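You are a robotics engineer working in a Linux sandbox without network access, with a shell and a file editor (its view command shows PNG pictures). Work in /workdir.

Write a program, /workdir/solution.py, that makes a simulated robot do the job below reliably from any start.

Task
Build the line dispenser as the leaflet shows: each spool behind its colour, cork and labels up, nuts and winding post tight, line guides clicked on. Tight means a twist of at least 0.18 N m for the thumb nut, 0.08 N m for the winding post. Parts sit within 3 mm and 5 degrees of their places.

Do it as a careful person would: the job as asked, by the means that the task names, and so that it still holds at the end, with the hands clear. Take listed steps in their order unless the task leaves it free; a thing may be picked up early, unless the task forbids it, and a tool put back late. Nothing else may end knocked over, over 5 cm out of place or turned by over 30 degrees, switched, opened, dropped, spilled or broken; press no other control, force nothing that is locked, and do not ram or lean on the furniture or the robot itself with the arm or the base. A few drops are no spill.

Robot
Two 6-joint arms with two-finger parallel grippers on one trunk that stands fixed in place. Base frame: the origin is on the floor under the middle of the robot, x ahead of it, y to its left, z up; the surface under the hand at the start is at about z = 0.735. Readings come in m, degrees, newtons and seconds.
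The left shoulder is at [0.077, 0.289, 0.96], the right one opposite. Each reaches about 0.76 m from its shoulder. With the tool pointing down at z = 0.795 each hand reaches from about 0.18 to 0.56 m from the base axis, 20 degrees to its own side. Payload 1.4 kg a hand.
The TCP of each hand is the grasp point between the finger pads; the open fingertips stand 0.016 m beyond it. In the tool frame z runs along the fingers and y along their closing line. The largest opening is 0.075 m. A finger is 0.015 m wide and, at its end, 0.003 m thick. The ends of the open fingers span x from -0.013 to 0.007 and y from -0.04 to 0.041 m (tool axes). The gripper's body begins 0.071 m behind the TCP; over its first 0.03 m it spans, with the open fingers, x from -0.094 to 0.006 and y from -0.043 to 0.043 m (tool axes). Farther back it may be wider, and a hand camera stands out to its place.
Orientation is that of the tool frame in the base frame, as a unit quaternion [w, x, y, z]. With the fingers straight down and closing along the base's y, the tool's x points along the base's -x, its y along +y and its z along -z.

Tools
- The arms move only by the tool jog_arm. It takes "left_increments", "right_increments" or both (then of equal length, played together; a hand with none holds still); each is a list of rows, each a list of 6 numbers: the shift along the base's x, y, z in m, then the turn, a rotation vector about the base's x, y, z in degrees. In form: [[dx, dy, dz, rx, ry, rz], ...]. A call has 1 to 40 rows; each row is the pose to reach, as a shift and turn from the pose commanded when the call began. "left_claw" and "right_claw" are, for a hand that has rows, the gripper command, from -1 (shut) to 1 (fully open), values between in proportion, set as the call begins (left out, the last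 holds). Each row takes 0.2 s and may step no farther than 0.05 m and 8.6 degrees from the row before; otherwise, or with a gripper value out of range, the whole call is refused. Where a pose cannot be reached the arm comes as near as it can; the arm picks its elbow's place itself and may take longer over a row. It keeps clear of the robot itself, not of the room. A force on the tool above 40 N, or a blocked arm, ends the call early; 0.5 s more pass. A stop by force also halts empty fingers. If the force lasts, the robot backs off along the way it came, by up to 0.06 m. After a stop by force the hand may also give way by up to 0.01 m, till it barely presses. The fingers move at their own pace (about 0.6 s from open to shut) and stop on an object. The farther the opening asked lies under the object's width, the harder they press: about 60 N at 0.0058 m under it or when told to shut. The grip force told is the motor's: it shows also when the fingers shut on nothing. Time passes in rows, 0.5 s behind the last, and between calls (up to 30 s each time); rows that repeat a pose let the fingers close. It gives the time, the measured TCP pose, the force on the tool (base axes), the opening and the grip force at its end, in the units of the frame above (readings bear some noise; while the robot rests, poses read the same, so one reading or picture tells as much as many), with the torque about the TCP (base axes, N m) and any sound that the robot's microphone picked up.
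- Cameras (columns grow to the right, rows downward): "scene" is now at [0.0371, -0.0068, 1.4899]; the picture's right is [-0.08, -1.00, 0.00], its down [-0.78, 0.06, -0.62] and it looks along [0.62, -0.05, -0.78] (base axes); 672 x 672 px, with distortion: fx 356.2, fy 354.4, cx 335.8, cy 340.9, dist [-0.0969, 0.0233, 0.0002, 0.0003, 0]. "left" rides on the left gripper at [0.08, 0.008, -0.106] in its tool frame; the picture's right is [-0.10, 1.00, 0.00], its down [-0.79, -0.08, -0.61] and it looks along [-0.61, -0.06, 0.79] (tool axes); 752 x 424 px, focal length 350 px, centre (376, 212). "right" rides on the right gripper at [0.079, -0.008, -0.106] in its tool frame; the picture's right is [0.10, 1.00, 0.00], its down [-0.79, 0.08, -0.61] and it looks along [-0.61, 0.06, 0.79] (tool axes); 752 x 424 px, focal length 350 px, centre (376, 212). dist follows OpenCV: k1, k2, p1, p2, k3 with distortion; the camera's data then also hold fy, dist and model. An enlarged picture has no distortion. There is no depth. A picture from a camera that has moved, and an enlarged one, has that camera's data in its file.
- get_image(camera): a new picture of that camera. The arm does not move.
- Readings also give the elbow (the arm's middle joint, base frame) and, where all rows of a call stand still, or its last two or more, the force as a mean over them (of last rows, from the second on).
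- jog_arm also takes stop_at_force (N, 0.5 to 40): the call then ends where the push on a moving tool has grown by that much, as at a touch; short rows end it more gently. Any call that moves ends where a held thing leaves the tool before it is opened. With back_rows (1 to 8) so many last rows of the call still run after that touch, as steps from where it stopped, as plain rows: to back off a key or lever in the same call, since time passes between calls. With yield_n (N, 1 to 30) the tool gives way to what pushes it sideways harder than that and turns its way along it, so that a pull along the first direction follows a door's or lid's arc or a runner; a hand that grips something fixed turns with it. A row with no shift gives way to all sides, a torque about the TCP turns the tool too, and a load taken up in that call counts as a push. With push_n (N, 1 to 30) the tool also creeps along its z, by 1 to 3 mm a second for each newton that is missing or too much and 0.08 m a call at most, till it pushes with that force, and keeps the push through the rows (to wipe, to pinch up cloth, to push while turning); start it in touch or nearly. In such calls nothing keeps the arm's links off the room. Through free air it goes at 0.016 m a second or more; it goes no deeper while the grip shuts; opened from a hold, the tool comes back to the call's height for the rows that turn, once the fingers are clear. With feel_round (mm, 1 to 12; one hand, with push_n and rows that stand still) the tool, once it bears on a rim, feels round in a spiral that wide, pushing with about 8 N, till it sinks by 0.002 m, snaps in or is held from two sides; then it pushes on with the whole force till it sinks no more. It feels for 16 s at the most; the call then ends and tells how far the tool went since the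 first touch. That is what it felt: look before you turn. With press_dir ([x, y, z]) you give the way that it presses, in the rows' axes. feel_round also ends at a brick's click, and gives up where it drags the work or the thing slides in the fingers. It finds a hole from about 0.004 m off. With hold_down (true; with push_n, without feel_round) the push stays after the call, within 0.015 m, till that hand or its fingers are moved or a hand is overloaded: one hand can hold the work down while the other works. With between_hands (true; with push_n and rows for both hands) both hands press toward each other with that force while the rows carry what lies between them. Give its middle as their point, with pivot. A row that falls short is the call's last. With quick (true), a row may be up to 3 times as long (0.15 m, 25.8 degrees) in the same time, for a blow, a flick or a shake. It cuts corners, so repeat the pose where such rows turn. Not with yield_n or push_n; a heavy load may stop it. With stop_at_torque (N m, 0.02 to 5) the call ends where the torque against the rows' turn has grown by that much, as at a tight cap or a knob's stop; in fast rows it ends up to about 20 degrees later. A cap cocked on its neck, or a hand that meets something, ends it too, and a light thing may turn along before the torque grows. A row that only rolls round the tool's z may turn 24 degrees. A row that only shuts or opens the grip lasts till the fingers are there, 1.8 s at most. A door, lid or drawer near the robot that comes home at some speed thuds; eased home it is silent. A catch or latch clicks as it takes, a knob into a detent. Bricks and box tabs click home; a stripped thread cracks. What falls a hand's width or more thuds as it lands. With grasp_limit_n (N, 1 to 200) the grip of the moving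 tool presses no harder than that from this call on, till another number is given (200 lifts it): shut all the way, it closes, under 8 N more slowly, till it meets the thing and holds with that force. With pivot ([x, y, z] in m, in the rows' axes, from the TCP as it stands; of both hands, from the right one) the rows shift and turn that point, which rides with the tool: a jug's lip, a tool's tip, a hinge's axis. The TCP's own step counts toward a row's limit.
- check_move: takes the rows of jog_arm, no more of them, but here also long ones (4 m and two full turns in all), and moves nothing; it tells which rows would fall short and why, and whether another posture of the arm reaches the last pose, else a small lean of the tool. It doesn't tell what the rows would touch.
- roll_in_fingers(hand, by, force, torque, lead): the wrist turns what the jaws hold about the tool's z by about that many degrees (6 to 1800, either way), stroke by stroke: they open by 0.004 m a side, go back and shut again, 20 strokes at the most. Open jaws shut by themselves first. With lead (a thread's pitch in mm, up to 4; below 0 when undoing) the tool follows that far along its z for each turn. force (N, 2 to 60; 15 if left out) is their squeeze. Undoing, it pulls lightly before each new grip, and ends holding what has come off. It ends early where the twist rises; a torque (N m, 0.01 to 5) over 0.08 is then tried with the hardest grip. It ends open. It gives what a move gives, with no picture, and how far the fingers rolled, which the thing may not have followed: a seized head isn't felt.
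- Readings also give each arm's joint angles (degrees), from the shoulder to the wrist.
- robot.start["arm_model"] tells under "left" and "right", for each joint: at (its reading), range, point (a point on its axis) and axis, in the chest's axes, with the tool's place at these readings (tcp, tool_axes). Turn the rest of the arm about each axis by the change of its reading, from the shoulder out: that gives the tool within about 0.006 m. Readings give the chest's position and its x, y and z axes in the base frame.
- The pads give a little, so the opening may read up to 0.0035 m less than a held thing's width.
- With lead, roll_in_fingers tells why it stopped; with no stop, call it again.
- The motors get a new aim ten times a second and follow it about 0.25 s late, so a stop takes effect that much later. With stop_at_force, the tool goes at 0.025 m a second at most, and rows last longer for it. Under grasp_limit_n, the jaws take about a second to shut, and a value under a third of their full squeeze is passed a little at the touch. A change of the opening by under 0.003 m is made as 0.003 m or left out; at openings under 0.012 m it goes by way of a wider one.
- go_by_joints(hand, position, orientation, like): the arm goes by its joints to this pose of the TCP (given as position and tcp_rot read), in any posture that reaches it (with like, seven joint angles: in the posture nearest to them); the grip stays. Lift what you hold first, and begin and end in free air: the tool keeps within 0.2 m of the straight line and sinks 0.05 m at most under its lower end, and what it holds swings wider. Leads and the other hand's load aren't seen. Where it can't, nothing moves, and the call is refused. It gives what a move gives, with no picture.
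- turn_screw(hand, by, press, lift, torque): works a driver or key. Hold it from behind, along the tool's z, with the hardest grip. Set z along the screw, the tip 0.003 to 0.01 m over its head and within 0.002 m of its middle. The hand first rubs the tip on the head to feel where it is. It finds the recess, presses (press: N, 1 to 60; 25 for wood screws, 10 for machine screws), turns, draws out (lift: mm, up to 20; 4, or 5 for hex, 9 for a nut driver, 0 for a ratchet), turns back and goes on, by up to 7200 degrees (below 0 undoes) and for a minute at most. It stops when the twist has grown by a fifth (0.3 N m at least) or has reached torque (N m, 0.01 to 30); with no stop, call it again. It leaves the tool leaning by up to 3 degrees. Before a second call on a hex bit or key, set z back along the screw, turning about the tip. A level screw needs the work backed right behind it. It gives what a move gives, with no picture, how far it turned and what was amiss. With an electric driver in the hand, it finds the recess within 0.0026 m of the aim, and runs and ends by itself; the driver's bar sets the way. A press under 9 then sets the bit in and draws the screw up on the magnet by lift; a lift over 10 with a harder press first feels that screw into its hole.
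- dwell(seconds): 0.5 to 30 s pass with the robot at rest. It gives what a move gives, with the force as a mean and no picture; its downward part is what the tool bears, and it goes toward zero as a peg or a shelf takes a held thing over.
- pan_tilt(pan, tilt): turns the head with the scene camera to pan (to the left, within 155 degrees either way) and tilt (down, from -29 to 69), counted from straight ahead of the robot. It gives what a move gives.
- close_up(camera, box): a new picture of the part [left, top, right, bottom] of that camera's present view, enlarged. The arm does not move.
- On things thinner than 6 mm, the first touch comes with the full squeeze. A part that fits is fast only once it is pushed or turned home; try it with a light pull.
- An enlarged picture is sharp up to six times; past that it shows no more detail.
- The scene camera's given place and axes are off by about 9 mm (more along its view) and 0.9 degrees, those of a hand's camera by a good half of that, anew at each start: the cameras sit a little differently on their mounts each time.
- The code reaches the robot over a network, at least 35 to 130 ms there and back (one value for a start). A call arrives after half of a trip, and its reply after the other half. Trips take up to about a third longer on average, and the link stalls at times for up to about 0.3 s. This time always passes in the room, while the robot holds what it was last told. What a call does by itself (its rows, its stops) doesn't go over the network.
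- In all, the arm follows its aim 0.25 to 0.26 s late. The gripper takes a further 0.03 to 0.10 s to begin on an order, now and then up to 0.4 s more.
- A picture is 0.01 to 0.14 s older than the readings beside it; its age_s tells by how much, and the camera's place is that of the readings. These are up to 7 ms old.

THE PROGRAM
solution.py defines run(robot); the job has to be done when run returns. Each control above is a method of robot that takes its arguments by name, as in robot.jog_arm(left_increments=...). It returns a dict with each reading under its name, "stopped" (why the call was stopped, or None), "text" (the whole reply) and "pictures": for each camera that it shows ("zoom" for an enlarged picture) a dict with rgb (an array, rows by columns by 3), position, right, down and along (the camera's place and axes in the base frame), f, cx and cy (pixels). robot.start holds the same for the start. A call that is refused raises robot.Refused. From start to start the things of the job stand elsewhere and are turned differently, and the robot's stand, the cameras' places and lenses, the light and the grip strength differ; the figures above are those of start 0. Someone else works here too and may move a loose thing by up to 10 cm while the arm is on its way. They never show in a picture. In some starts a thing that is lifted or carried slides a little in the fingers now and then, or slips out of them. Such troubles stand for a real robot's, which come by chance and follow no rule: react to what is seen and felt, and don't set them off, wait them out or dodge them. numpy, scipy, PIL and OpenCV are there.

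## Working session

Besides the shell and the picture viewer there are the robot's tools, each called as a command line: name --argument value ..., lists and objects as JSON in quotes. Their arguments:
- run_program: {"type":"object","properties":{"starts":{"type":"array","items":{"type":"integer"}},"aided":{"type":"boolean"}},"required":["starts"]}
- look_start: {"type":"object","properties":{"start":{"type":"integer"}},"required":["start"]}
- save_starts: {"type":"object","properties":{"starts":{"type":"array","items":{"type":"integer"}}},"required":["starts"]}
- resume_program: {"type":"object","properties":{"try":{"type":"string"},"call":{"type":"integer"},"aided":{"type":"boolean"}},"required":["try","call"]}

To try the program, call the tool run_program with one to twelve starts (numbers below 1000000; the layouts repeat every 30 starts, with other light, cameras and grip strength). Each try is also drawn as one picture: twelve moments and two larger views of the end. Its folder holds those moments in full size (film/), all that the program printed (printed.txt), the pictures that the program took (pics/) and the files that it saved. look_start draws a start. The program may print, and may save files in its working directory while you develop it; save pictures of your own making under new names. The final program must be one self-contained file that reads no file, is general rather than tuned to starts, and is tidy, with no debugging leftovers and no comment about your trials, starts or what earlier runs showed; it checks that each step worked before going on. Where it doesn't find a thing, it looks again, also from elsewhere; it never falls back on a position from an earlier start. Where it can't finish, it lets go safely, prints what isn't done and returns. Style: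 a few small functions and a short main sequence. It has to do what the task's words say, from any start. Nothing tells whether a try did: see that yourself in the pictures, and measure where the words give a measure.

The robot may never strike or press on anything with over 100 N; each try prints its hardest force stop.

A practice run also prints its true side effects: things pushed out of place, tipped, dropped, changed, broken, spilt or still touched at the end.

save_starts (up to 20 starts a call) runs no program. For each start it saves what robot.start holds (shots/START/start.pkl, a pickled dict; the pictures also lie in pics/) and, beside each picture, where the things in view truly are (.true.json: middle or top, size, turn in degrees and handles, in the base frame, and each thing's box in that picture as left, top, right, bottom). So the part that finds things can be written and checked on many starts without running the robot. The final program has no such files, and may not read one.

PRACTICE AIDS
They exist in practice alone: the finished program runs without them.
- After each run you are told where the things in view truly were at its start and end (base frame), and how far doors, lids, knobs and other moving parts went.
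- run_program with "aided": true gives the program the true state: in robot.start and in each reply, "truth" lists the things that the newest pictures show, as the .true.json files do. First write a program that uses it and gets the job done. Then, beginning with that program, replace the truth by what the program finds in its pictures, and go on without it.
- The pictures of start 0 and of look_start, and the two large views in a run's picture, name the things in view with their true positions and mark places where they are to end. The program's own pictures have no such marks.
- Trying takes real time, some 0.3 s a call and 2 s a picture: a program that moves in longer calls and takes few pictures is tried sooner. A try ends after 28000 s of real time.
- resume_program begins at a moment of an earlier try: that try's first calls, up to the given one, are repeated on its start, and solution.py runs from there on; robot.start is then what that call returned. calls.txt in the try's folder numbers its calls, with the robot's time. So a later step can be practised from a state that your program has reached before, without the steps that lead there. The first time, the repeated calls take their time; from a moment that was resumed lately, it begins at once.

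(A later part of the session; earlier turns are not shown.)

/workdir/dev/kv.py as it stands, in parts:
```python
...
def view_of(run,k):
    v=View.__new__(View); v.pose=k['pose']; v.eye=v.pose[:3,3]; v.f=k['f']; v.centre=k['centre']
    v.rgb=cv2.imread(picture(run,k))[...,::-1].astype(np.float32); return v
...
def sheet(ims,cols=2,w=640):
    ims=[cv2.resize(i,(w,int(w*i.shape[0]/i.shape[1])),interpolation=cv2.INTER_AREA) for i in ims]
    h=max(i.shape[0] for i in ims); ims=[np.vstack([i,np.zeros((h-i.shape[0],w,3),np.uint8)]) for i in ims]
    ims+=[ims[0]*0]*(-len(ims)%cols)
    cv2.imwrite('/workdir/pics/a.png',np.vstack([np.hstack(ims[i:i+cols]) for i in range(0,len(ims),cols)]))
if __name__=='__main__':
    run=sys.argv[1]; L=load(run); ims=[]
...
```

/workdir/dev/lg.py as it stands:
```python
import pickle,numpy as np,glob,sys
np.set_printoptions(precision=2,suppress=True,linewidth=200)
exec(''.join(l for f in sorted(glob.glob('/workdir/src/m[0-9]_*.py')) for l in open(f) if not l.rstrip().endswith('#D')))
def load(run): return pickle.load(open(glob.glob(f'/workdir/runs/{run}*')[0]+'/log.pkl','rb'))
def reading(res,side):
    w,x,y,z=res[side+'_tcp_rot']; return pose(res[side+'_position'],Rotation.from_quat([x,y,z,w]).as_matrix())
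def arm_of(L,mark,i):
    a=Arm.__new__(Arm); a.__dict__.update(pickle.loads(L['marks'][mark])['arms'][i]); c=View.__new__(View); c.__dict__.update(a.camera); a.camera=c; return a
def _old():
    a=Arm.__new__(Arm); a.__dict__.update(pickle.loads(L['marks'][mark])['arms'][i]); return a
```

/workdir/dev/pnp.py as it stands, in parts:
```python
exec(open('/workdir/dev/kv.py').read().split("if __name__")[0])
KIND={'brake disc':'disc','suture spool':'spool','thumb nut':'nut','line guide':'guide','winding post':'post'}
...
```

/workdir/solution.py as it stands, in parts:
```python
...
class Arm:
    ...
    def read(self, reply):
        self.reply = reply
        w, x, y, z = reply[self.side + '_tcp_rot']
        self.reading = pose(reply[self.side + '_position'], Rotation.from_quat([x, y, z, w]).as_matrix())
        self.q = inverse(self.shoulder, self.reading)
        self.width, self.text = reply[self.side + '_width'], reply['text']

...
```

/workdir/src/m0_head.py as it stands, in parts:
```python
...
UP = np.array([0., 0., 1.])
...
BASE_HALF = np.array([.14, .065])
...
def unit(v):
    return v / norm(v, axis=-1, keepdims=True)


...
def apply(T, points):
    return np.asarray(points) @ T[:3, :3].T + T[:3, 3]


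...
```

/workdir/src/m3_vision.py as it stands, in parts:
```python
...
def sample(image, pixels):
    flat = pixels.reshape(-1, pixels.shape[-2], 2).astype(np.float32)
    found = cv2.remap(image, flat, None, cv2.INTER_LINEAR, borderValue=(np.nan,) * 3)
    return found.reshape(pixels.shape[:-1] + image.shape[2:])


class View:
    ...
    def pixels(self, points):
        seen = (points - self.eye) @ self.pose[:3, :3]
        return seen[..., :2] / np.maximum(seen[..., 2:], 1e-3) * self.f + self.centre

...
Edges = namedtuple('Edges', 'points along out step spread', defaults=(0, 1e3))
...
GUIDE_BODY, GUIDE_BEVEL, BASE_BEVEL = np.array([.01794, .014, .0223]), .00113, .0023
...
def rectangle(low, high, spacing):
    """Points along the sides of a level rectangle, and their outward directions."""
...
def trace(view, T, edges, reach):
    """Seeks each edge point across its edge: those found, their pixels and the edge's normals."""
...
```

View /workdir/start0/pics/000_scene.png

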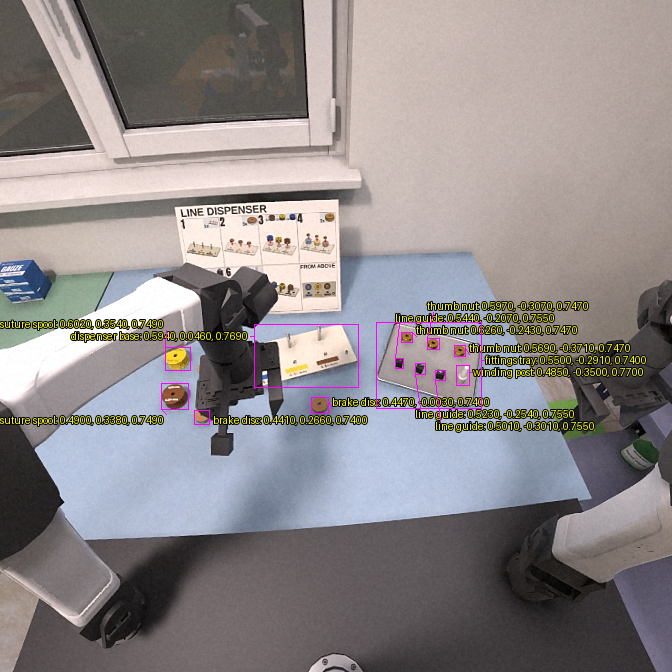

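```bash
cd /workdir/dev; python kv.py 030_start0 585-665 kind=base cols=2 w=600; sed -n 340,420p /workdir/runs/030_start0/notes.txt | cut -c1-200
```

```text
3
MOVE haul left spindle blue [268. -41.] -59 tilt 20 [-0.   -0.02  0.  ]
base 213 [354.06 -81.71] -7.48 lean [-0.72 -0.48] sag -1.3
base 209 [356.53 -81.21] -7.55 lean [-0.43 -0.42] sag -1.54
  off [ 0.22  1.2  -0.11] [ 0.31 -0.26 -0.38]
  creep [ 0.22  1.2  56.89]
  creep [ 1.82  2.4  -0.81]
  creep [ 2.92  1.8  -0.61]
  creep [ 2.82  1.9  -0.61]
shut 0.0079 [0.34 0.   0.31]
  haul 0.0 [0. 0. 0.] [-0.4  -0.65  0.05 -0.07 -1.13 -0.72] 0.0079
  haul 2.1 [-2.  -2.1  0.5] [-1.19  1.02 -2.41 -1.19 -0.55 -1.09] 0.0079
  haul 3.1 [-2.4 -3.1  0.9] [-1.77  1.57 -2.57 -5.08  0.21 -1.47] 0.0079
  haul 3.8 [-2.8 -3.8  0.9] [-2.23  2.12 -2.74 -8.85  1.05 -1.72] 0.0079
  haul 4.7 [-2.6 -4.7  0.9] [ -2.61   2.49  -2.59 -12.8    2.02  -1.91] 0.0079
  haul 5.3 [-3.  -5.3  0.8] [ -2.87   2.86  -2.47 -16.61   3.09  -1.85] 0.0079
  haul 6.4 [-2.5 -6.4  0.1] [ -3.17   3.14  -2.45 -19.93   4.03  -1.84] 0.0076
  haul 3.3 [-2.  -3.3  0. ] [ -3.62   3.54  -2.62 -23.6    5.26  -1.98] 0.0079
  haul 4.3 [-1.9 -4.3 -0.1] [ -4.03   3.89  -2.73 -27.11   6.43  -2.14] 0.0079
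  haul 5.0 [-2.3 -5.   0.3] [ -4.36   4.49  -3.23 -30.07   7.56  -2.2 ] 0.0079
  haul 5.7 [-2.4 -5.7  0.5] [ -4.65   5.3   -4.11 -32.45   8.64  -2.27] 0.0079
  haul 6.2 [-2.4 -6.2  0.5] [ -4.91   6.21  -5.19 -34.47   9.72  -2.3 ] 0.0079
---- mark 443
  !! 444 left hand out of reach, approached as far as the arm can: row 15 (row 15: joint 4 at its end (1 is at the shoulder); short by 0.009 m and 2.0 degrees)
MISS a pose is out of reach
---- mark 444
SCENE -0.57 [360. -69.] -4.0 13 of 13 offset [14.42  5.32  0.  ] t=748.0 call=447 pics=88
MOVE haul left spindle blue [270.18 -34.65] -58 tilt 20 [-0.01 -0.02  0.  ]
base 204 [354.11 -80.6 ] -7.8 lean [-0.65 -0.43] sag -1.35
base 211 [356.89 -79.93] -7.92 lean [-0.37 -0.45] sag -1.8
  off [-1.37 -6.1   0.23] [0.68 1.08 1.03]
base 212 [356.73 -79.8 ] -7.89 lean [-0.4 -0.4] sag -1.57
  off [ 0.51 -2.97  1.3 ] [ 0.32  1.11 -0.04]
base 205 [356.51 -80.21] -7.86 lean [-0.44 -0.4 ] sag -1.2
  off [ 0.34 -0.82  0.26] [0.26 0.9  0.07]
  creep [ 0.34 -0.82 57.26]
  creep [-1.26 -0.92  0.96]
  creep [-1.26 -0.92  0.96]
  creep [-1.26 -0.92  0.96]
shut 0.0079 [ 0.08 -1.09  0.23]
  haul 0.0 [0. 0. 0.] [-0.15 -0.45  2.9  -2.8  -0.75  0.09] 0.0079
  haul 2.71 [-1.9 -2.3  0.2] [-1.48  0.6   1.4  -4.22 -0.09 -0.14] 0.0079
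  haul 3.72 [-2.8 -3.1  0.5] [-2.44  1.06  1.15 -7.16  1.1  -0.27] 0.0079
  haul 4.69 [-3.2 -4.   0.4] [ -3.13   1.29   1.27 -10.44   2.63  -0.3 ] 0.0079
  haul 5.49 [-3.3 -4.8  0.3] [ -3.6    1.45   1.47 -13.63   4.47  -0.64] 0.0079
  haul 6.79 [-3.1 -6.2 -0.5] [ -3.96   1.47   1.66 -16.41   6.27  -1.45] 0.0083
  haul 9.21 [-2.  -9.  -3.4] [ -4.26   1.05   1.72 -17.93   8.04  -2.18] 0.0083
  haul 10.51 [ -1.8 -10.4  -3.8] [ -4.58   0.59   1.67 -18.95   9.64  -2.79] 0.0083
  haul 10.92 [ -1.9 -10.8  -3.8] [ -4.88   0.19   1.51 -19.74  11.2   -3.38] 0.0083
  haul 11.77 [ -1.8 -11.7  -3.8] [ -5.13  -0.19   1.27 -20.23  12.77  -3.91] 0.0083
  haul 12.42 [ -1.7 -12.4  -4. ] [ -5.38  -0.51   0.81 -20.25  14.27  -4.34] 0.0083
  haul 24.5 [ -4.7 -24.1  -4.6] [ -5.09  -1.15   0.41 -18.06  14.35  -4.23] 0.0079
---- mark 473
SCENE -0.57 [360. -78.] 0.0 13 of 13 offset [13.94  2.7   0.  ] t=795.8 call=476 pics=94
MOVE mount right disc  [ 339. -231.] 14 tilt 0 disc blue [-92.  28.] 50
disc score 0.91 like 0.91 89 [-0.23  0.42  0.51] moved [-5.97 -1.41 -0.86] [ 0.1  -0.67  0.  ]
disc score 0.79 like 0.41 89 [-1.02  0.41  0.51] moved [-0.08  2.51 -0.47] [-0.74  0.28 -0.03]
  off [-0.21 -3.82 -1.16] [-0.29 -0.27 -0.08]
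disc score 0.8 like 0.57 82 [-0.84  0.42  0.51] moved [ 0.05 -0.01 -0.29] [-0.83 -0.87  0.03]
  off [-0.56 -0.4   0.12] [-0.2  -0.05 -0.11]
  creep [-0.56 -0.4  22.62]
  creep [-0.06 -0.7  -0.38]
  creep [-0.06 -0.7  -0.38]
  creep [-0.06 -0.7  -0.38]
shut 0.0364 [ 0.1  -1.01  0.88]
base 179 [348.3  -86.51] -3.12 lean [-0.28 -0.18] sag -1.49
disc score 0.63 like -0.29 89 [-1.43  0.39  0.45] moved [-0.78 -0.07  0.23] [-2.81  0.08  0.01]
held [-1.55  0.56 17.4 ] w 0.0364 T [0.269, -0.049, 0.837] tilt 0
base 184 [348.31 -85.64] -3.04 lean [-0.4  -0.05] sag -1.3
  off [ 0.7  -0.94  0.35] [ 0.03 -0.02 -0.3 ]
base 181 [348.44 -85.63] -3.06 lean [-0.36 -0.2 ] sag -1.14
  off [-0.24 -0.08 -0.01] [ 0.33 -0.15  0.24]
lined (0, 0) T-est [ 0.71  1.59 -0.  ] tilt 2 yaw 79.0
  press 3 h 48.89 xy [-0.3 -0.8] False
  press 1 h 0.28 xy [-1.2 -0.4] False
base 178 [348.54 -86.37] -3.06 lean [-0.43  0.02] sag -1.87
disc score 0.6 like 0.52 80 [-0.58  0.39  0.47] moved [-0.13 -0.82  0.9 ] [-0.02 -0.42 -0.  ]
sits [-0.09 -0.83  0.9 ] T-est [ 0.57  1.43 -0.9 ] tilt 0 yaw 79.0
---- mark 502
SCENE -0.57 [357. -78.] 0.0 12 of 12 offset [10.94  3.24  0.  ] t=842.3 call=505 pics=105
MOVE mount left disc  [445. 274.] -24 tilt 0 disc yellow [-12.  28.] -51
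disc score 0.88 like 0.87 97 [-0.25  0.41  0.52] moved [-5.62 -8.05 -0.54] [-0.2  -0.59  0.02]
```

View /workdir/pics/a.png

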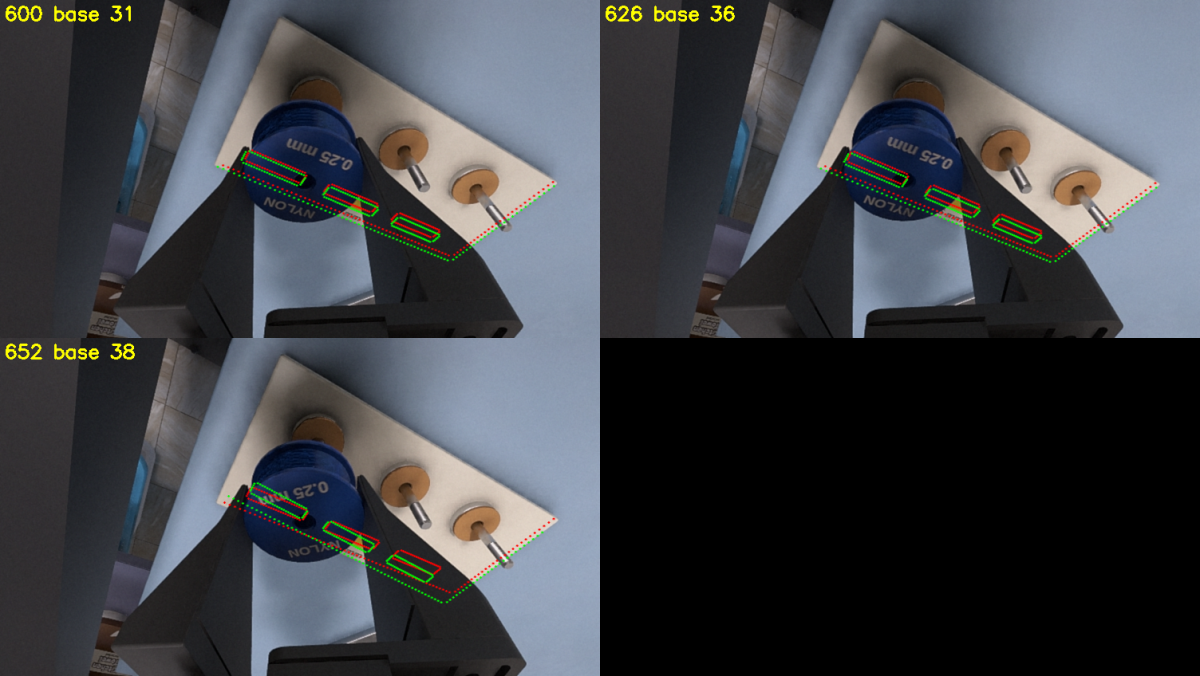

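```bash
cd /workdir/dev; cat > ne1.py <<'E'
exec(open('/workdir/dev/kv.py').read().split("if __name__")[0])
import random
random.seed(1)
ims=[]
for run in ['030_start0','030_start2','030_start9','030_start13','030_start22','030_start6']:
    L=load(run); ks=[k for k in L['kept'] if k['kind']=='base' and k['n']>170]
    for k in random.sample(ks,3):
        v=view_of(run,k); T=k['T']; eye=apply(inv(T),v.eye)
        pts,out=rectangle(-BASE_HALF,BASE_HALF,.005)
        near=np.sum((eye-pts)*out,1)/eye[2]
        px=v.pixels(apply(T,pts)); ok=(near>0.05)&np.all((px>40)&(px<[712,300]),1)
        if not ok.any(): continue
        i=np.flatnonzero(ok); i=i[len(i)//2]
        c=np.int32(px[i]); crop=v.rgb[c[1]-35:c[1]+35,c[0]-35:c[0]+35,::-1].astype(np.uint8)
        im=cv2.resize(crop,None,fx=4,fy=4,interpolation=cv2.INTER_CUBIC)
        for z,col in((0,(0,255,0)),(-.012,(0,0,255))):
            for p in v.pixels(apply(T,pts+UP*z))[ok]:
                cv2.circle(im,tuple(np.int32((p-c+35+.5)*4)),1,col,-1)
        cv2.putText(im,f"{near[i]:.2f}",(5,20),0,.6,(0,255,255),1); ims.append(im)
sheet(ims,5,280); print(len(ims))
E
python ne1.py
```

```text
12
```

View /workdir/pics/a.png

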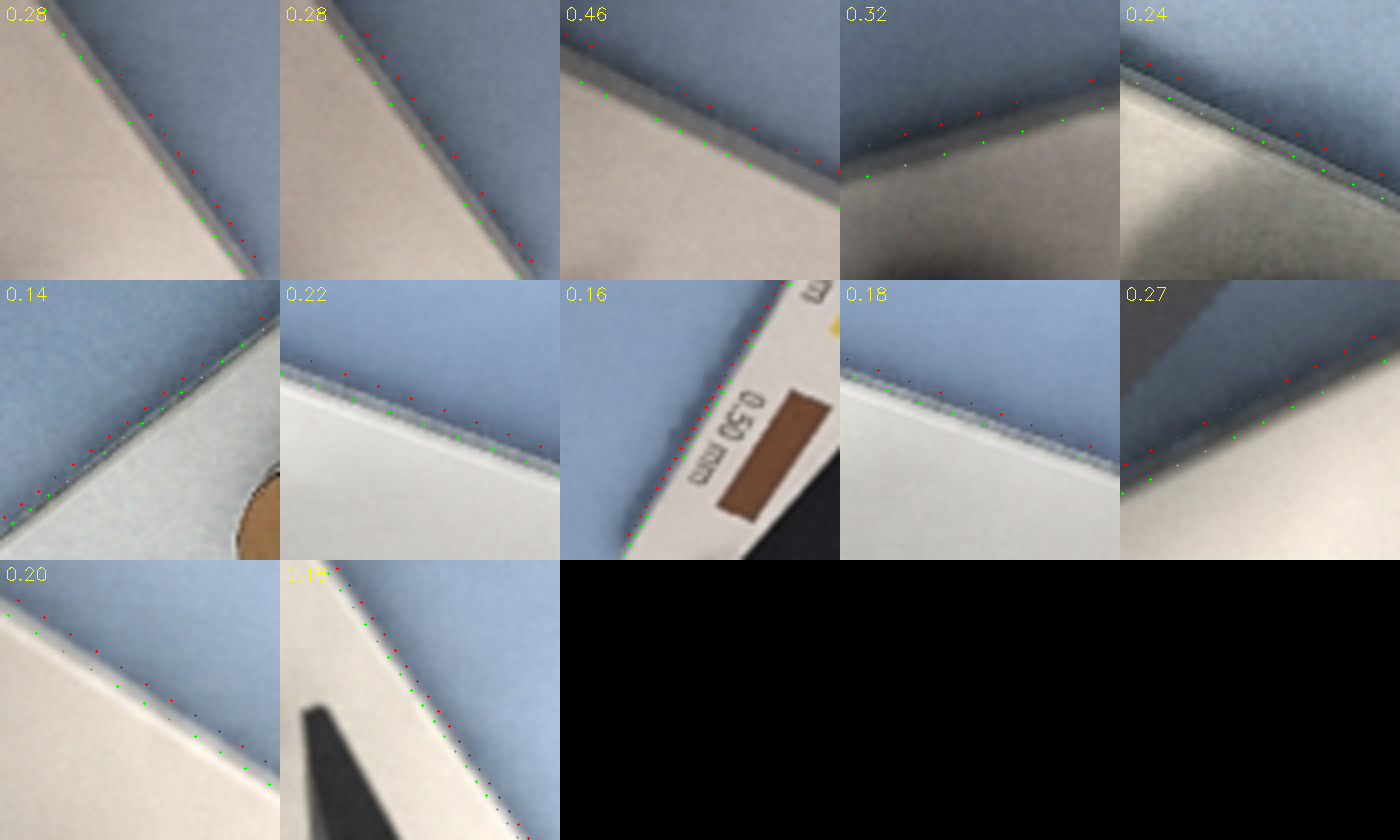

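```bash
cd /workdir/dev; cat > ne2.py <<'E'
exec(open('/workdir/dev/kv.py').read().split("if __name__")[0])
import random
random.seed(1)
rows=[]
for run in ['030_start0','030_start2','030_start9','030_start13','030_start22','030_start6']:
    L=load(run); ks=[k for k in L['kept'] if k['kind']=='base' and k['n']>160]; rr=[]
    for k in random.sample(ks,min(len(ks),25)):
        v=view_of(run,k); T=k['T']; eye=apply(inv(T),v.eye)
        v.rgb=150*(v.rgb+10)/(v.rgb+10).mean(-1,keepdims=True)
        pts,out=rectangle(-BASE_HALF,BASE_HALF,.005)
        near=np.sum((eye-pts)*out,1)/eye[2]
        for side in np.unique(out.round(),axis=0):
            m=np.all(out.round()==side,1); nr=near[m][0]
            p=pts[m]-BASE_BEVEL*out[m]-UP*(BASE_BEVEL if nr<0 else .012-BASE_BEVEL); al=np.cross(UP,out[m]); o=unit(np.cross(al,eye-p))
            e=Edges(p+BASE_BEVEL*o,al,o,(0,.13,.16),(.4,.06,.08))
            P,px,n=trace(v,T,e,5)
            if len(P)>10:
                d=np.sum((px-v.pixels(apply(T,P)))*n,1); dist=norm(apply(T,P)-v.eye,axis=1)
                rr.append((nr,np.median(d),np.median(abs(d-np.median(d))),np.median(d*dist/350*1e3),len(P)))
    rr=np.array(rr); rows.append(rr)
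    print(run,*[f"[{lo},{hi}] n{m.sum()} {rr[m,1].mean():.2f}±{rr[m,1].std():.2f} mad{rr[m,2].mean():.2f}|" for lo,hi in((-9,-.15),(-.15,.05),(.05,.2),(.2,.35),(.35,9)) for m in [(rr[:,0]>lo)&(rr[:,0]<=hi)] if m.any()])
E
python ne2.py; python - <<'E'
import re,numpy as np,glob
np.set_printoptions(precision=2,suppress=True)
for d in sorted(glob.glob('/workdir/runs/030*')):
    D={'left':[],'right':[]}
    for l in open(d+'/notes.txt'):
        if l.startswith('MOVE'): side=l.split()[2]
        m=re.match(r'base (\d+) .*lean \[\s*(\S+)\s+(\S+)\s*\] sag (\S+)',l)
        if m and int(m[1])>130: D[side].append([float(m[i]) for i in(2,3,4)])
    for s in D:
        a=np.array(D[s])
        if len(a)>3: print(d[-7:],s,len(a),np.median(a,0),'p10',np.percentile(a-np.median(a,0),10,0),'p90',np.percentile(a-np.median(a,0),90,0),'max',abs(a-np.median(a,0)).max(0))
E
```

```text
030_start0 [-9,-0.15] n53 0.36±0.10 mad0.10| [-0.15,0.05] n10 0.80±0.42 mad0.07| [0.05,0.2] n7 -0.97±0.18 mad0.16| [0.2,0.35] n12 -1.38±0.21 mad0.14| [0.35,9] n7 -1.14±0.30 mad0.13|
030_start2 [-9,-0.15] n65 0.58±0.20 mad0.13| [-0.15,0.05] n2 1.29±0.07 mad0.09| [0.05,0.2] n2 0.54±0.23 mad0.09| [0.2,0.35] n4 -1.91±0.27 mad0.23| [0.35,9] n6 -1.88±0.24 mad0.11|
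030_start9 [-9,-0.15] n65 0.45±0.35 mad0.14| [-0.15,0.05] n24 0.80±0.32 mad0.08| [0.05,0.2] n3 -0.02±0.62 mad0.07| [0.2,0.35] n1 -0.49±0.00 mad0.08|
030_start13 [-9,-0.15] n36 0.22±0.08 mad0.15| [-0.15,0.05] n13 -0.66±0.35 mad0.23| [0.05,0.2] n4 -1.28±0.43 mad0.09| [0.2,0.35] n4 -1.94±0.04 mad0.10|
030_start22 [-9,-0.15] n49 0.27±0.07 mad0.10| [-0.15,0.05] n2 -0.16±0.01 mad0.04| [0.05,0.2] n5 -0.98±0.59 mad0.10| [0.2,0.35] n17 -1.57±0.30 mad0.09| [0.35,9] n2 -1.91±0.02 mad0.21|
030_start6 [-9,-0.15] n25 0.57±0.33 mad0.09| [-0.15,0.05] n5 1.18±0.06 mad0.27| [0.05,0.2] n5 -0.05±0.45 mad0.16| [0.2,0.35] n5 -2.60±1.12 mad0.39| [0.35,9] n2 -2.86±0.06 mad0.47|
_start0 left 35 [-0.44 -0.6  -0.  ] p10 [-0.31 -0.14 -3.12] p90 [1.56 0.19 0.31] max [1.76 0.43 4.18]
_start0 right 4 [-0.38 -0.11 -1.4 ] p10 [-0.04 -0.08 -0.36] p90 [0.08 0.11 0.21] max [0.1  0.13 0.48]
start13 right 30 [-0.79  0.36 -0.12] p10 [-0.68 -0.42 -1.47] p90 [0.74 0.18 1.52] max [1.72 1.24 3.22]
_start2 left 80 [ 0.01 -1.6   1.47] p10 [-0.2  -0.27 -1.15] p90 [0.5  0.18 0.98] max [1.41 0.65 1.97]
_start2 right 71 [-1.52 -3.11  0.77] p10 [-0.18 -0.1  -0.76] p90 [0.11 0.19 0.47] max [ 0.3   1.74 10.96]
start22 left 23 [-0.18  0.52 -0.8 ] p10 [-0.29 -0.29 -1.07] p90 [0.09 0.24 0.55] max [1.31 0.36 1.44]
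_start6 left 11 [-0.56  2.41 -4.33] p10 [-0.06 -0.35 -1.29] p90 [0.51 0.37 1.19] max [0.53 0.4  1.54]
_start9 left 34 [ 0.01  2.19 -2.44] p10 [-0.88 -0.21 -1.94] p90 [0.2  0.67 1.08] max [1.1  0.98 3.24]
_start9 right 45 [-2.14  0.95 -1.12] p10 [-0.05 -0.51 -2.01] p90 [0.3  0.29 0.43] max [0.45 0.83 3.32]
```

```bash
cd /workdir/dev; python je.py 030_start9 803 1000 | cut -c1-170; awk '/---- mark 803/,/---- mark 942/' /workdir/runs/030_start9/notes.txt | grep -v "^base\|creep\|score" | cut -c1-150 | head -70
```

```text
811 r guide [ 19.  30. 110.  39.  -2. -81.] [-0.    0.75 -0.49  0.08  0.14  0.22] [ 0.8  -0.16 -2.53] rate [ 2.2  1.2 -3.4]
820 r base [ 59.  50.  77.  48.  -6. -43.] [-0.29 -0.47  1.34 -0.74  0.02  0.33] [-0.1  -4.21 -1.81] rate [ 1.7  1.2 -2.9]
822 r base [ 59.  50.  76.  49.  -6. -43.] [-0.1  -0.1   0.16 -0.22  0.15  0.18] [ 1.06 -0.44  0.1 ] rate [ 1.6  1.3 -2.9]
824 r base [ 59.  50.  76.  49.  -6. -43.] [-0.04 -0.22  0.26 -0.17  0.07  0.01] [ 0.38 -0.4   0.66] rate [ 1.6  1.3 -2.9]
834 r base [ 59.  50.  78.  47.  -7. -43.] [-0.11 -0.14  0.6  -0.67 -0.25 -0.07] [-0.02 -0.34 -1.47] rate [ 1.7  1.2 -2.9]
844 r base [ 59.  51.  75.  49.  -6. -43.] [-0.03  0.67 -1.44  1.26  0.11 -0.16] [1.15 0.72 0.86] rate [ 1.6  1.3 -2.9]
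846 r base [ 59.  50.  77.  47.  -6. -43.] [-0.08 -0.27  0.2  -0.23 -0.18 -0.11] [0.46 0.51 1.17] rate [ 1.6  1.2 -2.9]
856 r base [ 59.  51.  78.  45.  -6. -43.] [ 0.38  2.37 -0.31 -2.01  0.63  0.28] [  0.27   2.91 -16.61] rate [ 1.8  1.  -2.8]
858 r base [ 59.  51.  78.  45.  -6. -43.] [ 0.25  2.28 -0.23 -2.06  0.27  0.05] [  0.44   3.01 -16.28] rate [ 1.8  1.  -2.8]
860 r base [ 58.  51.  78.  45.  -7. -43.] [-0.09  2.15 -0.04 -2.14 -0.58 -0.08] [  0.43   2.59 -16.2 ] rate [ 1.8  1.  -2.8]
862 r base [ 59.  51.  78.  45.  -7. -43.] [-0.04  2.04  0.09 -2.23 -0.47 -0.16] [  0.45   2.57 -15.86] rate [ 1.8  1.  -2.8]
864 r base [ 59.  51.  78.  45.  -7. -43.] [-0.04  2.02  0.04 -2.11 -0.46 -0.29] [  0.49   2.46 -15.56] rate [ 1.8  1.  -2.8]
866 r base [ 58.  48.  78.  48.  -6. -43.] [-0.11 -1.17 -1.02  1.9   0.34  0.  ] [ 2.17  0.01 13.03] rate [ 1.5  1.4 -3. ]
868 r base [ 59.  48.  79.  46.  -6. -43.] [-0.07 -0.96  0.67 -0.37  0.2   0.26] [ 0.97 -0.4   4.43] rate [ 1.6  1.3 -2.9]
878 r base [ 59.  50.  77.  47.  -6. -43.] [-0.01  0.48 -0.72  0.69  0.25  0.2 ] [ 0.47 -0.49 -0.62] rate [ 1.7  1.2 -2.9]
888 r base [ 58.  49.  78.  47.  -6. -43.] [-0.03 -0.71  0.91 -0.53  0.09 -0.1 ] [-0.07 -1.24  1.62] rate [ 1.7  1.2 -2.9]
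890 r base [ 58.  49.  77.  47.  -6. -43.] [-0.03 -0.2  -0.17  0.22  0.04 -0.17] [0.75 0.45 2.23] rate [ 1.6  1.3 -2.9]
900 r base [ 59.  50.  75.  48.  -6. -43.] [-0.05  0.09 -0.37  0.18 -0.04  0.1 ] [0.79 0.85 0.83] rate [ 1.6  1.2 -2.9]
902 r base [ 59.  50.  76.  48.  -6. -43.] [ 0.18 -0.02 -0.26  0.16  0.23  0.16] [-0.31  1.18  1.27] rate [ 1.6  1.3 -2.9]
904 r base [ 59.  50.  76.  48.  -6. -43.] [-0.08 -0.26  0.51 -0.33 -0.16 -0.17] [-0.16 -0.79 -0.14] rate [ 1.6  1.2 -2.9]
914 r base [ 59.  49.  79.  46.  -6. -43.] [-0.25 -0.23  0.27 -0.13 -0.2  -0.26] [ 1.14 -1.04  0.58] rate [ 1.7  1.2 -2.9]
916 r base [ 59.  49.  79.  46.  -6. -43.] [ 0.04  0.52 -0.47  0.58  0.14 -0.08] [-0.48 -1.09 -1.92] rate [ 1.7  1.2 -2.9]
918 r base [ 59.  49.  79.  46.  -6. -43.] [-0.13 -0.37  0.25 -0.33 -0.04  0.07] [1.23 0.37 1.74] rate [ 1.7  1.2 -2.9]
920 r base [ 59.  49.  79.  46.  -6. -43.] [ 0.22 -0.06  0.14 -0.11 -0.    0.35] [-1.79  0.65 -0.16] rate [ 1.7  1.2 -2.9]
922 r base [ 59.  49.  79.  46.  -6. -43.] [-0.08 -0.04  0.03 -0.16 -0.1  -0.13] [0.7  0.36 0.1 ] rate [ 1.7  1.2 -2.9]
950 r guide [ 19.  30. 111.  38.  -2. -82.] [-0.17  0.59 -0.12 -0.34  0.04 -0.13] [ 0.95 -0.91 -2.95] rate [ 2.3  1.2 -3.5]
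958 r base [ 60.  52.  72.  53.  -5. -47.] [-0.36 -1.09  1.54 -1.05 -0.06  0.37] [ 1.32 -2.51  1.97] rate [ 1.6  1.3 -2.9]
960 r base [ 60.  53.  70.  54.  -5. -48.] [-0.09 -0.01  0.2  -0.06 -0.28 -0.2 ] [-0.42 -0.63 -0.8 ] rate [ 1.6  1.3 -2.8]
970 r base [ 59.  49.  78.  47.  -6. -42.] [-0.08  0.12 -0.42  0.73  0.02  0.08] [ 0.01 -1.19  0.85] rate [ 1.6  1.3 -2.9]
972 r base [ 59.  49.  78.  46.  -6. -43.] [ 0.05  0.32 -0.79  0.76 -0.05 -0.05] [-0.12  0.78  0.8 ] rate [ 1.6  1.3 -2.9]
982 r base [ 59.  51.  79.  44.  -7. -43.] [ 0.27  1.84  0.74 -2.46  0.23 -0.03] [ -1.17   0.78 -16.77] rate [ 1.8  1.  -2.8]
984 r base [ 59.  49.  78.  46.  -7. -43.] [-0.31  0.74 -0.92  0.42  0.23  1.12] [ 2.58 -0.5  -1.78] rate [ 1.7  1.2 -2.9]
986 r base [ 59.  47.  79.  46.  -7. -44.] [-0.02 -0.42 -0.83  0.76 -0.02  0.06] [1.57 2.41 6.5 ] rate [ 1.6  1.4 -3. ]
988 r base [ 59.  48.  80.  46.  -7. -44.] [-0.09 -0.39  0.31  0.16 -0.06  0.1 ] [-0.37 -1.51  1.66] rate [ 1.7  1.3 -2.9]
990 r base [ 59.  48.  80.  46.  -7. -44.] [ 0.12  0.29 -0.35  0.14  0.09  0.03] [-0.22  0.88 -0.77] rate [ 1.7  1.2 -2.9]
1000 r base [ 59.  50.  80.  44.  -7. -44.] [ 0.08  2.07  0.07 -2.25 -0.29 -0.01] [  0.04   2.92 -15.82] rate [ 1.8  1.  -2.8]
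---- mark 803
SCENE -0.59 [348.  -9.] -76.0 4 of 4 offset [  0.93 -18.04   0.  ] t=1479.4 call=806 pics=186
MOVE mount right guide  [ 408. -218.] 100 tilt 0 guide blue [-92.  -24.1] -180
  off [ 0.8  -0.16 -2.53] [-0.25  0.28 -0.22]
shut 0.0134 [0.94 0.79 0.63]
held [-2.79  1.81 25.34] w 0.0134 T [0.299, 0.074, 0.862] tilt 0
  off [-0.1  -4.21 -1.81] [-0.13  0.09 -0.62]
  off [ 1.06 -0.44  0.1 ] [ 0.05 -0.19 -0.29]
  off [ 0.38 -0.4   0.66] [ 0.08 -0.13 -0.06]
lined (0, 0) T-est [1.84 0.9  2.34] tilt 5 yaw 1.0
  press 4 h 4.15 xy [-1.3  -0.49] False
  press 8 h 3.44 xy [-1.71 -0.69] False
  press 12 h 2.42 xy [-2.51 -0.28] False
  press 16 h 1.93 xy [-2.11 -1.08] False
  press 20 h 1.13 xy [-2.91 -0.78] False
held [-3.13  0.6  23.97] w 0.0134 T [0.303, 0.074, 0.775] tilt 3
  off [-0.02 -0.34 -1.47] [ 0.31  0.09 -0.01]
lined (0, 0) T-est [ 1.67 -0.6   2.44] tilt 5 yaw 0.0
  press 4 h 4.73 xy [-1.2  -0.49] False
  press 8 h 4.22 xy [-1.51 -0.39] False
  press 12 h 3.43 xy [-2.01 -0.79] False
  press 16 h 2.53 xy [-1.91 -0.89] False
  press 20 h 1.8 xy [-2.21 -0.78] False
held [-3.79  0.48 24.37] w 0.0134 T [0.302, 0.071, 0.775] tilt 4
  off [1.15 0.72 0.86] [-0.47  0.14  0.12]
  off [0.46 0.51 1.17] [ 0.36 -0.02  0.05]
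lined (1, 0) T-est [ 2.7  -1.17  1.79] tilt 5 yaw 0.0
  press 4 h -0.84 xy [-2.21 -0.29] False
  press 8 h -2.06 xy [-2.51 -0.48] False
  press 12 h -2.96 xy [-2.91 -0.58] False
  press 16 h -3.87 xy [-3.21 -0.78] False
  press 20 h -5.81 xy [-3.82 -2.77] False
held [-3.44  0.21 24.32] w 0.0134 T [0.304, 0.077, 0.764] tilt 4
  off [  0.27   2.91 -16.61] [-0.38 -0.47  0.04]
  off [  0.44   3.01 -16.28] [-0.13 -0.23  0.17]
  off [  0.43   2.59 -16.2 ] [0.33 0.46 0.05]
  off [  0.45   2.57 -15.86] [0.34 0.32 0.16]
  off [  0.49   2.46 -15.56] [0.29 0.32 0.29]
  off [ 2.17  0.01 13.03] [ 0.08 -0.44 -0.15]
  off [ 0.97 -0.4   4.43] [ 0.44 -0.47 -0.36]
lined (-1, 0) T-est [ 2.3  -1.2   1.54] tilt 6 yaw 0.0
  press 4 h 5.44 xy [-0.3  -0.29] False
  press 8 h 4.84 xy [-0.8  -0.19] False
  press 12 h 4.23 xy [-1.1  -0.49] False
  press 16 h 3.52 xy [-1.51 -0.59] False
  press 20 h 1.72 xy [-2.71 -2.09] False
held [-4.21  0.62 24.  ] w 0.0134 T [0.303, 0.071, 0.776] tilt 5
  off [ 0.47 -0.49 -0.62] [-0.52  0.05 -0.23]
lined (0, 1) T-est [ 3.91 -1.36  1.68] tilt 5 yaw 0.0
  press 4 h 6.1 xy [-0.6  -1.09] False
  press 8 h 5.4 xy [-1.   -1.09] False
  press 12 h 4.88 xy [-1.31 -1.39] False
  press 16 h 3.88 xy [-1.61 -1.49] False
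  press 20 h 3.07 xy [-1.81 -1.68] False
held [-3.85  0.62 24.2 ] w 0.0134 T [0.302, 0.07, 0.774] tilt 4
  off [-0.07 -1.24  1.62] [ 0.23 -0.26  0.05]
  off [0.75 0.45 2.23] [ 0.12 -0.14  0.14]
lined (0, -1) T-est [ 2.52 -0.9   1.76] tilt 5 yaw 0.0
  press 4 h 5.3 xy [-1.1   0.31] False
  press 8 h 4.71 xy [-1.4   0.01] False
  press 12 h 3.7 xy [-1.9   0.11] False
  press 16 h 3.1 xy [-2.01 -0.29] False
  press 20 h 2.2 xy [-2.11 -0.59] False
held [-3.63  0.67 24.03] w 0.0134 T [0.304, 0.072, 0.775] tilt 4
  off [0.79 0.85 0.83] [ 0.11 -0.01 -0.15]
  off [-0.31  1.18  1.27] [-0.02 -0.23  0.  ]
  off [-0.16 -0.79 -0.14] [0.16 0.07 0.1 ]
lined (2, 0) T-est [ 2.75 -0.32  2.12] tilt 5 yaw 0.0
  press 4 h 6.19 xy [0.2 0.9] False
  press 8 h 5.37 xy [-0.2  0.8] False
```

```bash
cd /workdir/dev; grep -l feel_round *.py; python kv.py 030_start9 808-819 945-957 1060-1075 kind=guide cols=3 w=460; grep -h -A1 "^guide score" /workdir/runs/030_start9/notes.txt | grep -v "^--" | cut -c1-150 | head -12;  grep -h "^lined" /workdir/runs/030_start2/notes.txt | tail -12
```

```text
e10.py
7
guide score 0.86 like 0.86 96 [-1.16  0.14  0.12] moved [-3.99  2.48 -0.79] [-0.83  0.36  0.23]
guide score 0.79 like 0.77 93 [-1.36  0.14  0.14] moved [-0.88  0.21  2.07] [-1.12 -0.01  0.37]
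  off [ 0.8  -0.16 -2.53] [-0.25  0.28 -0.22]
guide score 0.73 like 0.62 83 [-1.69  0.09  0.08] moved [-1.71 -0.61  0.02] [-5.41 -1.28  0.2 ]
held [-2.79  1.81 25.34] w 0.0134 T [0.299, 0.074, 0.862] tilt 0
guide score 0.64 like 0.58 94 [-1.59  0.11  0.11] moved [1.14 0.49 1.38] [-0.92 -0.03  0.03]
held [-3.13  0.6  23.97] w 0.0134 T [0.303, 0.074, 0.775] tilt 3
guide score 0.72 like 0.67 93 [-1.55  0.11  0.12] moved [-0.03  0.71 -0.33] [0.36 0.03 0.  ]
held [-3.79  0.48 24.37] w 0.0134 T [0.302, 0.071, 0.775] tilt 4
guide score 0.75 like 0.68 94 [-1.62  0.11  0.11] moved [ 0.34 -0.29  0.02] [-0.59 -0.27 -0.03]
held [-3.44  0.21 24.32] w 0.0134 T [0.304, 0.077, 0.764] tilt 4
guide score 0.67 like 0.6 95 [-1.6   0.12  0.12] moved [-0.56  0.63  0.4 ] [ 0.28  0.32 -0.  ]
lined (1, 0) T-est [0.99 3.31 1.7 ] tilt 3 yaw 0.0
lined (-1, 0) T-est [-0.45  4.45  2.71] tilt 3 yaw 0.0
lined (0, 1) T-est [-0.26  4.35  3.26] tilt 3 yaw 0.0
lined (0, 0) T-est [0.41 3.54 2.49] tilt 2 yaw 0.0
lined (0, 0) T-est [-1.2   3.36  2.29] tilt 2 yaw 0.0
lined (1, 0) T-est [-0.89  3.52  2.92] tilt 3 yaw 0.0
lined (-1, 0) T-est [0.01 4.14 3.09] tilt 3 yaw 0.0
lined (0, 1) T-est [0.28 3.37 2.27] tilt 2 yaw 1.0
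lined (0, 0) T-est [0.35 2.9  1.87] tilt 2 yaw 0.0
lined (0, 0) T-est [-0.39  1.48  2.27] tilt 1 yaw 0.0
lined (0, 0) T-est [3.04 0.87 1.37] tilt 1 yaw 0.0
lined (0, 0) T-est [-0.14  2.09  0.87] tilt 1 yaw 0.0
```

View /workdir/pics/a.png

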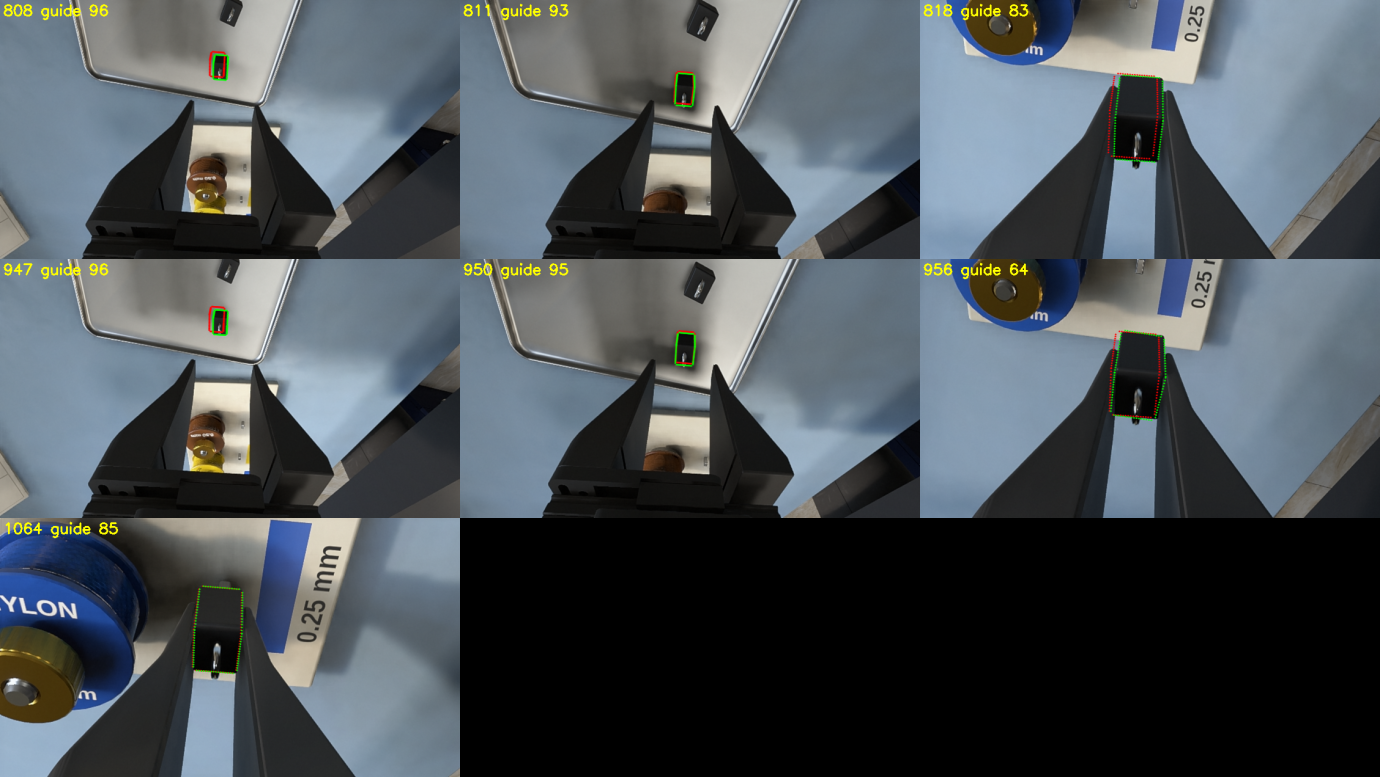

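```bash
cd /workdir/dev; cat e10.py | cut -c1-220; grep -l "feel_round" /workdir/runs/*/calls.txt; for f in $(grep -l "feel_round" /workdir/runs/*/calls.txt); do d=$(dirname $f); echo $d; grep -i "feel\|felt" $d/printed.txt | cut -c1-260 | head -12; done; ls /workdir/runs/030_start22
```

```text
CALL0=260
def yaw_of(r,name,near): 
    t=[t for t in tr(r,name) if norm(np.array(t['centre'][:2])-near[:2])<.02]; return (t[0]['centre'],t[0]['yaw'],t[0]['tilt']) if t else None
def main(robot):
    (L,R),W=begin(robot); T=W['T']; G=W['G']; a=R; a.sag+=.002; T[2,3]=PZ
    a.shift([0,0,0],hold=1,push_n=6,feel_round=4); st(a,'feel'); full(a); print(yaw_of(a.seen,'thumb nut',a.p),apply(inv(T),(a.H@G)[:3,3])*1e3)
    robot.mark('in',(L,R),T=T,G=G)
    c=(a.H@G)[:3,3]; z=a.p[2]; az=a.az(c)
    for k in range(16):
        a.grip(.06); a.rise(.015); p=np.r_[c[:2],z]
        a.go((p+.02*UP,facing(az)),(p+.02*UP,facing(az+90))); a.settle(p,facing(az+90)); e=a.p-p; 
        a.grip(0,grasp_limit_n=25); q0=a.q.copy(); t0=a.Tq[2]
        ts=np.arange(1,25)/24
        a.play([(a.pc-UP*.002*min(1,3*t),rot(a.Rc[:,2]*180*t)@a.Rc) for t in ts],stop_at_torque=.3)
        a.look(); print(k,(e*1e3).round(1),'w',a.w,'roll',(a.q-q0)[5].round(),(a.p*1e3).round(1),a.F,t0,a.Tq,a.last['stopped'],yaw_of(a.seen,'thumb nut',c))
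        z-=.0005
        if k==0: print(a.last['text'][-400:])
        if a.last['stopped']: print(a.last['text'][:200],a.last['text'][-400:]); break
    robot.mark('tight',(L,R),T=T,G=G)
calls.txt
film
film.png
log.pkl
notes.txt
pics
printed.txt
solution.py
```

```bash
cd /workdir; for k in disc spool nut guide; do echo == $k; for s in 0 2 6 9 13 22; do awk -v k=$k -v s=$s '/^MOVE/{m=$4; a=$3} /^lined \(0, 0\)/{if(m==k) printf "%s%s %s | ", s, substr(a,1,1), substr($0,20,28)}' runs/030_start$s/notes.txt; done | fold -w 220; echo; done
```

```text
== disc
0r [ 0.71  1.59 -0.  ] tilt 2 y | 0l [-0.48  0.84 -0.46] tilt 1 y | 0l [-0.27  1.    0.35] tilt 1 y | 2l [-1.44  1.38 -0.47] tilt 1 y | 2l [ 1.31  0.48 -0.12] tilt 1 y | 2l [ 0.87 -0.04 -0.45] tilt 0 y | 6l [-1.09 -0.24 
-1.61] tilt 0 y | 6l [-0.08 -0.75 -0.97] tilt 1 y | 6l [-0.62  0.33  0.23] tilt 0 y | 6l [ 0.71  0.25 -0.23] tilt 0 y | 6l [-0.28  0.16  0.31] tilt 1 y | 9l [-0.72 -1.49 -0.33] tilt 0 y | 9l [-0.19 -0.44 -0.63] tilt 1 y 
| 9l [-1.35 -0.06  0.4 ] tilt 1 y | 13r [-2.12  1.03  0.09] tilt 1 y | 13r [1.5  0.65 0.69] tilt 1 yaw  | 13r [-0.32  1.1   1.06] tilt 0 y | 13r [0.84 2.64 1.36] tilt 1 yaw  | 13r [-0.69  2.14  0.36] tilt 1 y | 22l [-0.0
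9  1.51 -1.49] tilt 1 y | 22l [ 0.17  1.24 -0.83] tilt 1 y | 22l [0.03 0.92 0.15] tilt 1 yaw  | 22l [-0.76  0.29 -0.14] tilt 1 y | 
== spool
2l [ 1.35 -0.2  -0.41] tilt 0 y | 2l [-0.03  1.69 -0.43] tilt 2 y | 2l [ 0.36  1.48 -0.7 ] tilt 2 y | 9l [-0.16 -0.98 -0.32] tilt 1 y | 9l [-0.74 -2.38  0.08] tilt 1 y | 9l [-1.66  1.71  1.05] tilt 0 y | 13r [-1.35  1.32
  0.78] tilt 1 y | 13r [ 1.2   2.51 -2.1 ] tilt 1 y | 13r [-0.71  1.61 -0.84] tilt 1 y | 13r [ 1.6   2.51 -0.51] tilt 1 y | 13r [-1.11  2.44 -1.25] tilt 2 y | 22l [ 0.21  1.54 -0.78] tilt 1 y | 
== nut
2l [ 0.86  0.43 -0.07] tilt 1 y | 2r [0.44 0.11 1.15] tilt 2 yaw  | 2r [0.01 0.87 0.6 ] tilt 0 yaw  | 2r [-0.54  0.17  0.76] tilt 1 y | 2r [0.09 0.31 0.37] tilt 0 yaw  | 2r [-0.37  0.03  0.92] tilt 0 y | 2l [ 1.46  0.83 
-0.11] tilt 0 y | 9r [-0.99  0.11  0.75] tilt 0 y | 9r [-0.27 -0.5  -0.46] tilt 0 y | 9r [-0.18 -0.62 -0.97] tilt 0 y | 13r [0.99 0.98 3.15] tilt 1 yaw  | 13r [-0.09  2.01 -1.6 ] tilt 2 y | 13r [ 1.17  1.79 -1.14] tilt 1
 y | 
== guide
2l [0.35 3.17 3.17] tilt 2 yaw  | 2l [0.1  3.25 2.06] tilt 3 yaw  | 2l [0.41 3.54 2.49] tilt 2 yaw  | 2l [-1.2   3.36  2.29] tilt 2 y | 2l [0.35 2.9  1.87] tilt 2 yaw  | 2l [-0.39  1.48  2.27] tilt 1 y | 2l [3.04 0.87 1.
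37] tilt 1 yaw  | 2l [-0.14  2.09  0.87] tilt 1 y | 9r [1.84 0.9  2.34] tilt 5 yaw  | 9r [ 1.67 -0.6   2.44] tilt 5 y | 9r [0.41 0.17 0.8 ] tilt 3 yaw  | 9r [ 3.56 -0.84  2.22] tilt 6 y | 9r [0.14 0.44 0.96] tilt 1 yaw  
| 9r [ -8.97  -0.5  -10.36] tilt  | 9r [ 1.45 -0.65  0.59] tilt 85  | 9r [-7.05 -0.35 -6.62] tilt 84  | 9r [-5.4  -0.61 -5.37] tilt 80  | 9r [-6.   -0.34 -5.48] tilt 82  | 9r [-4.73  0.1  -5.76] tilt 80  | 9r [-6.82 -0.2
  -6.57] tilt 85  | 9r [ 0.72 -0.19  0.7 ] tilt 85  | 9r [15.17  0.21 -7.95] tilt 94  | 9r [11.54  1.36 -0.24] tilt 96  | 
```

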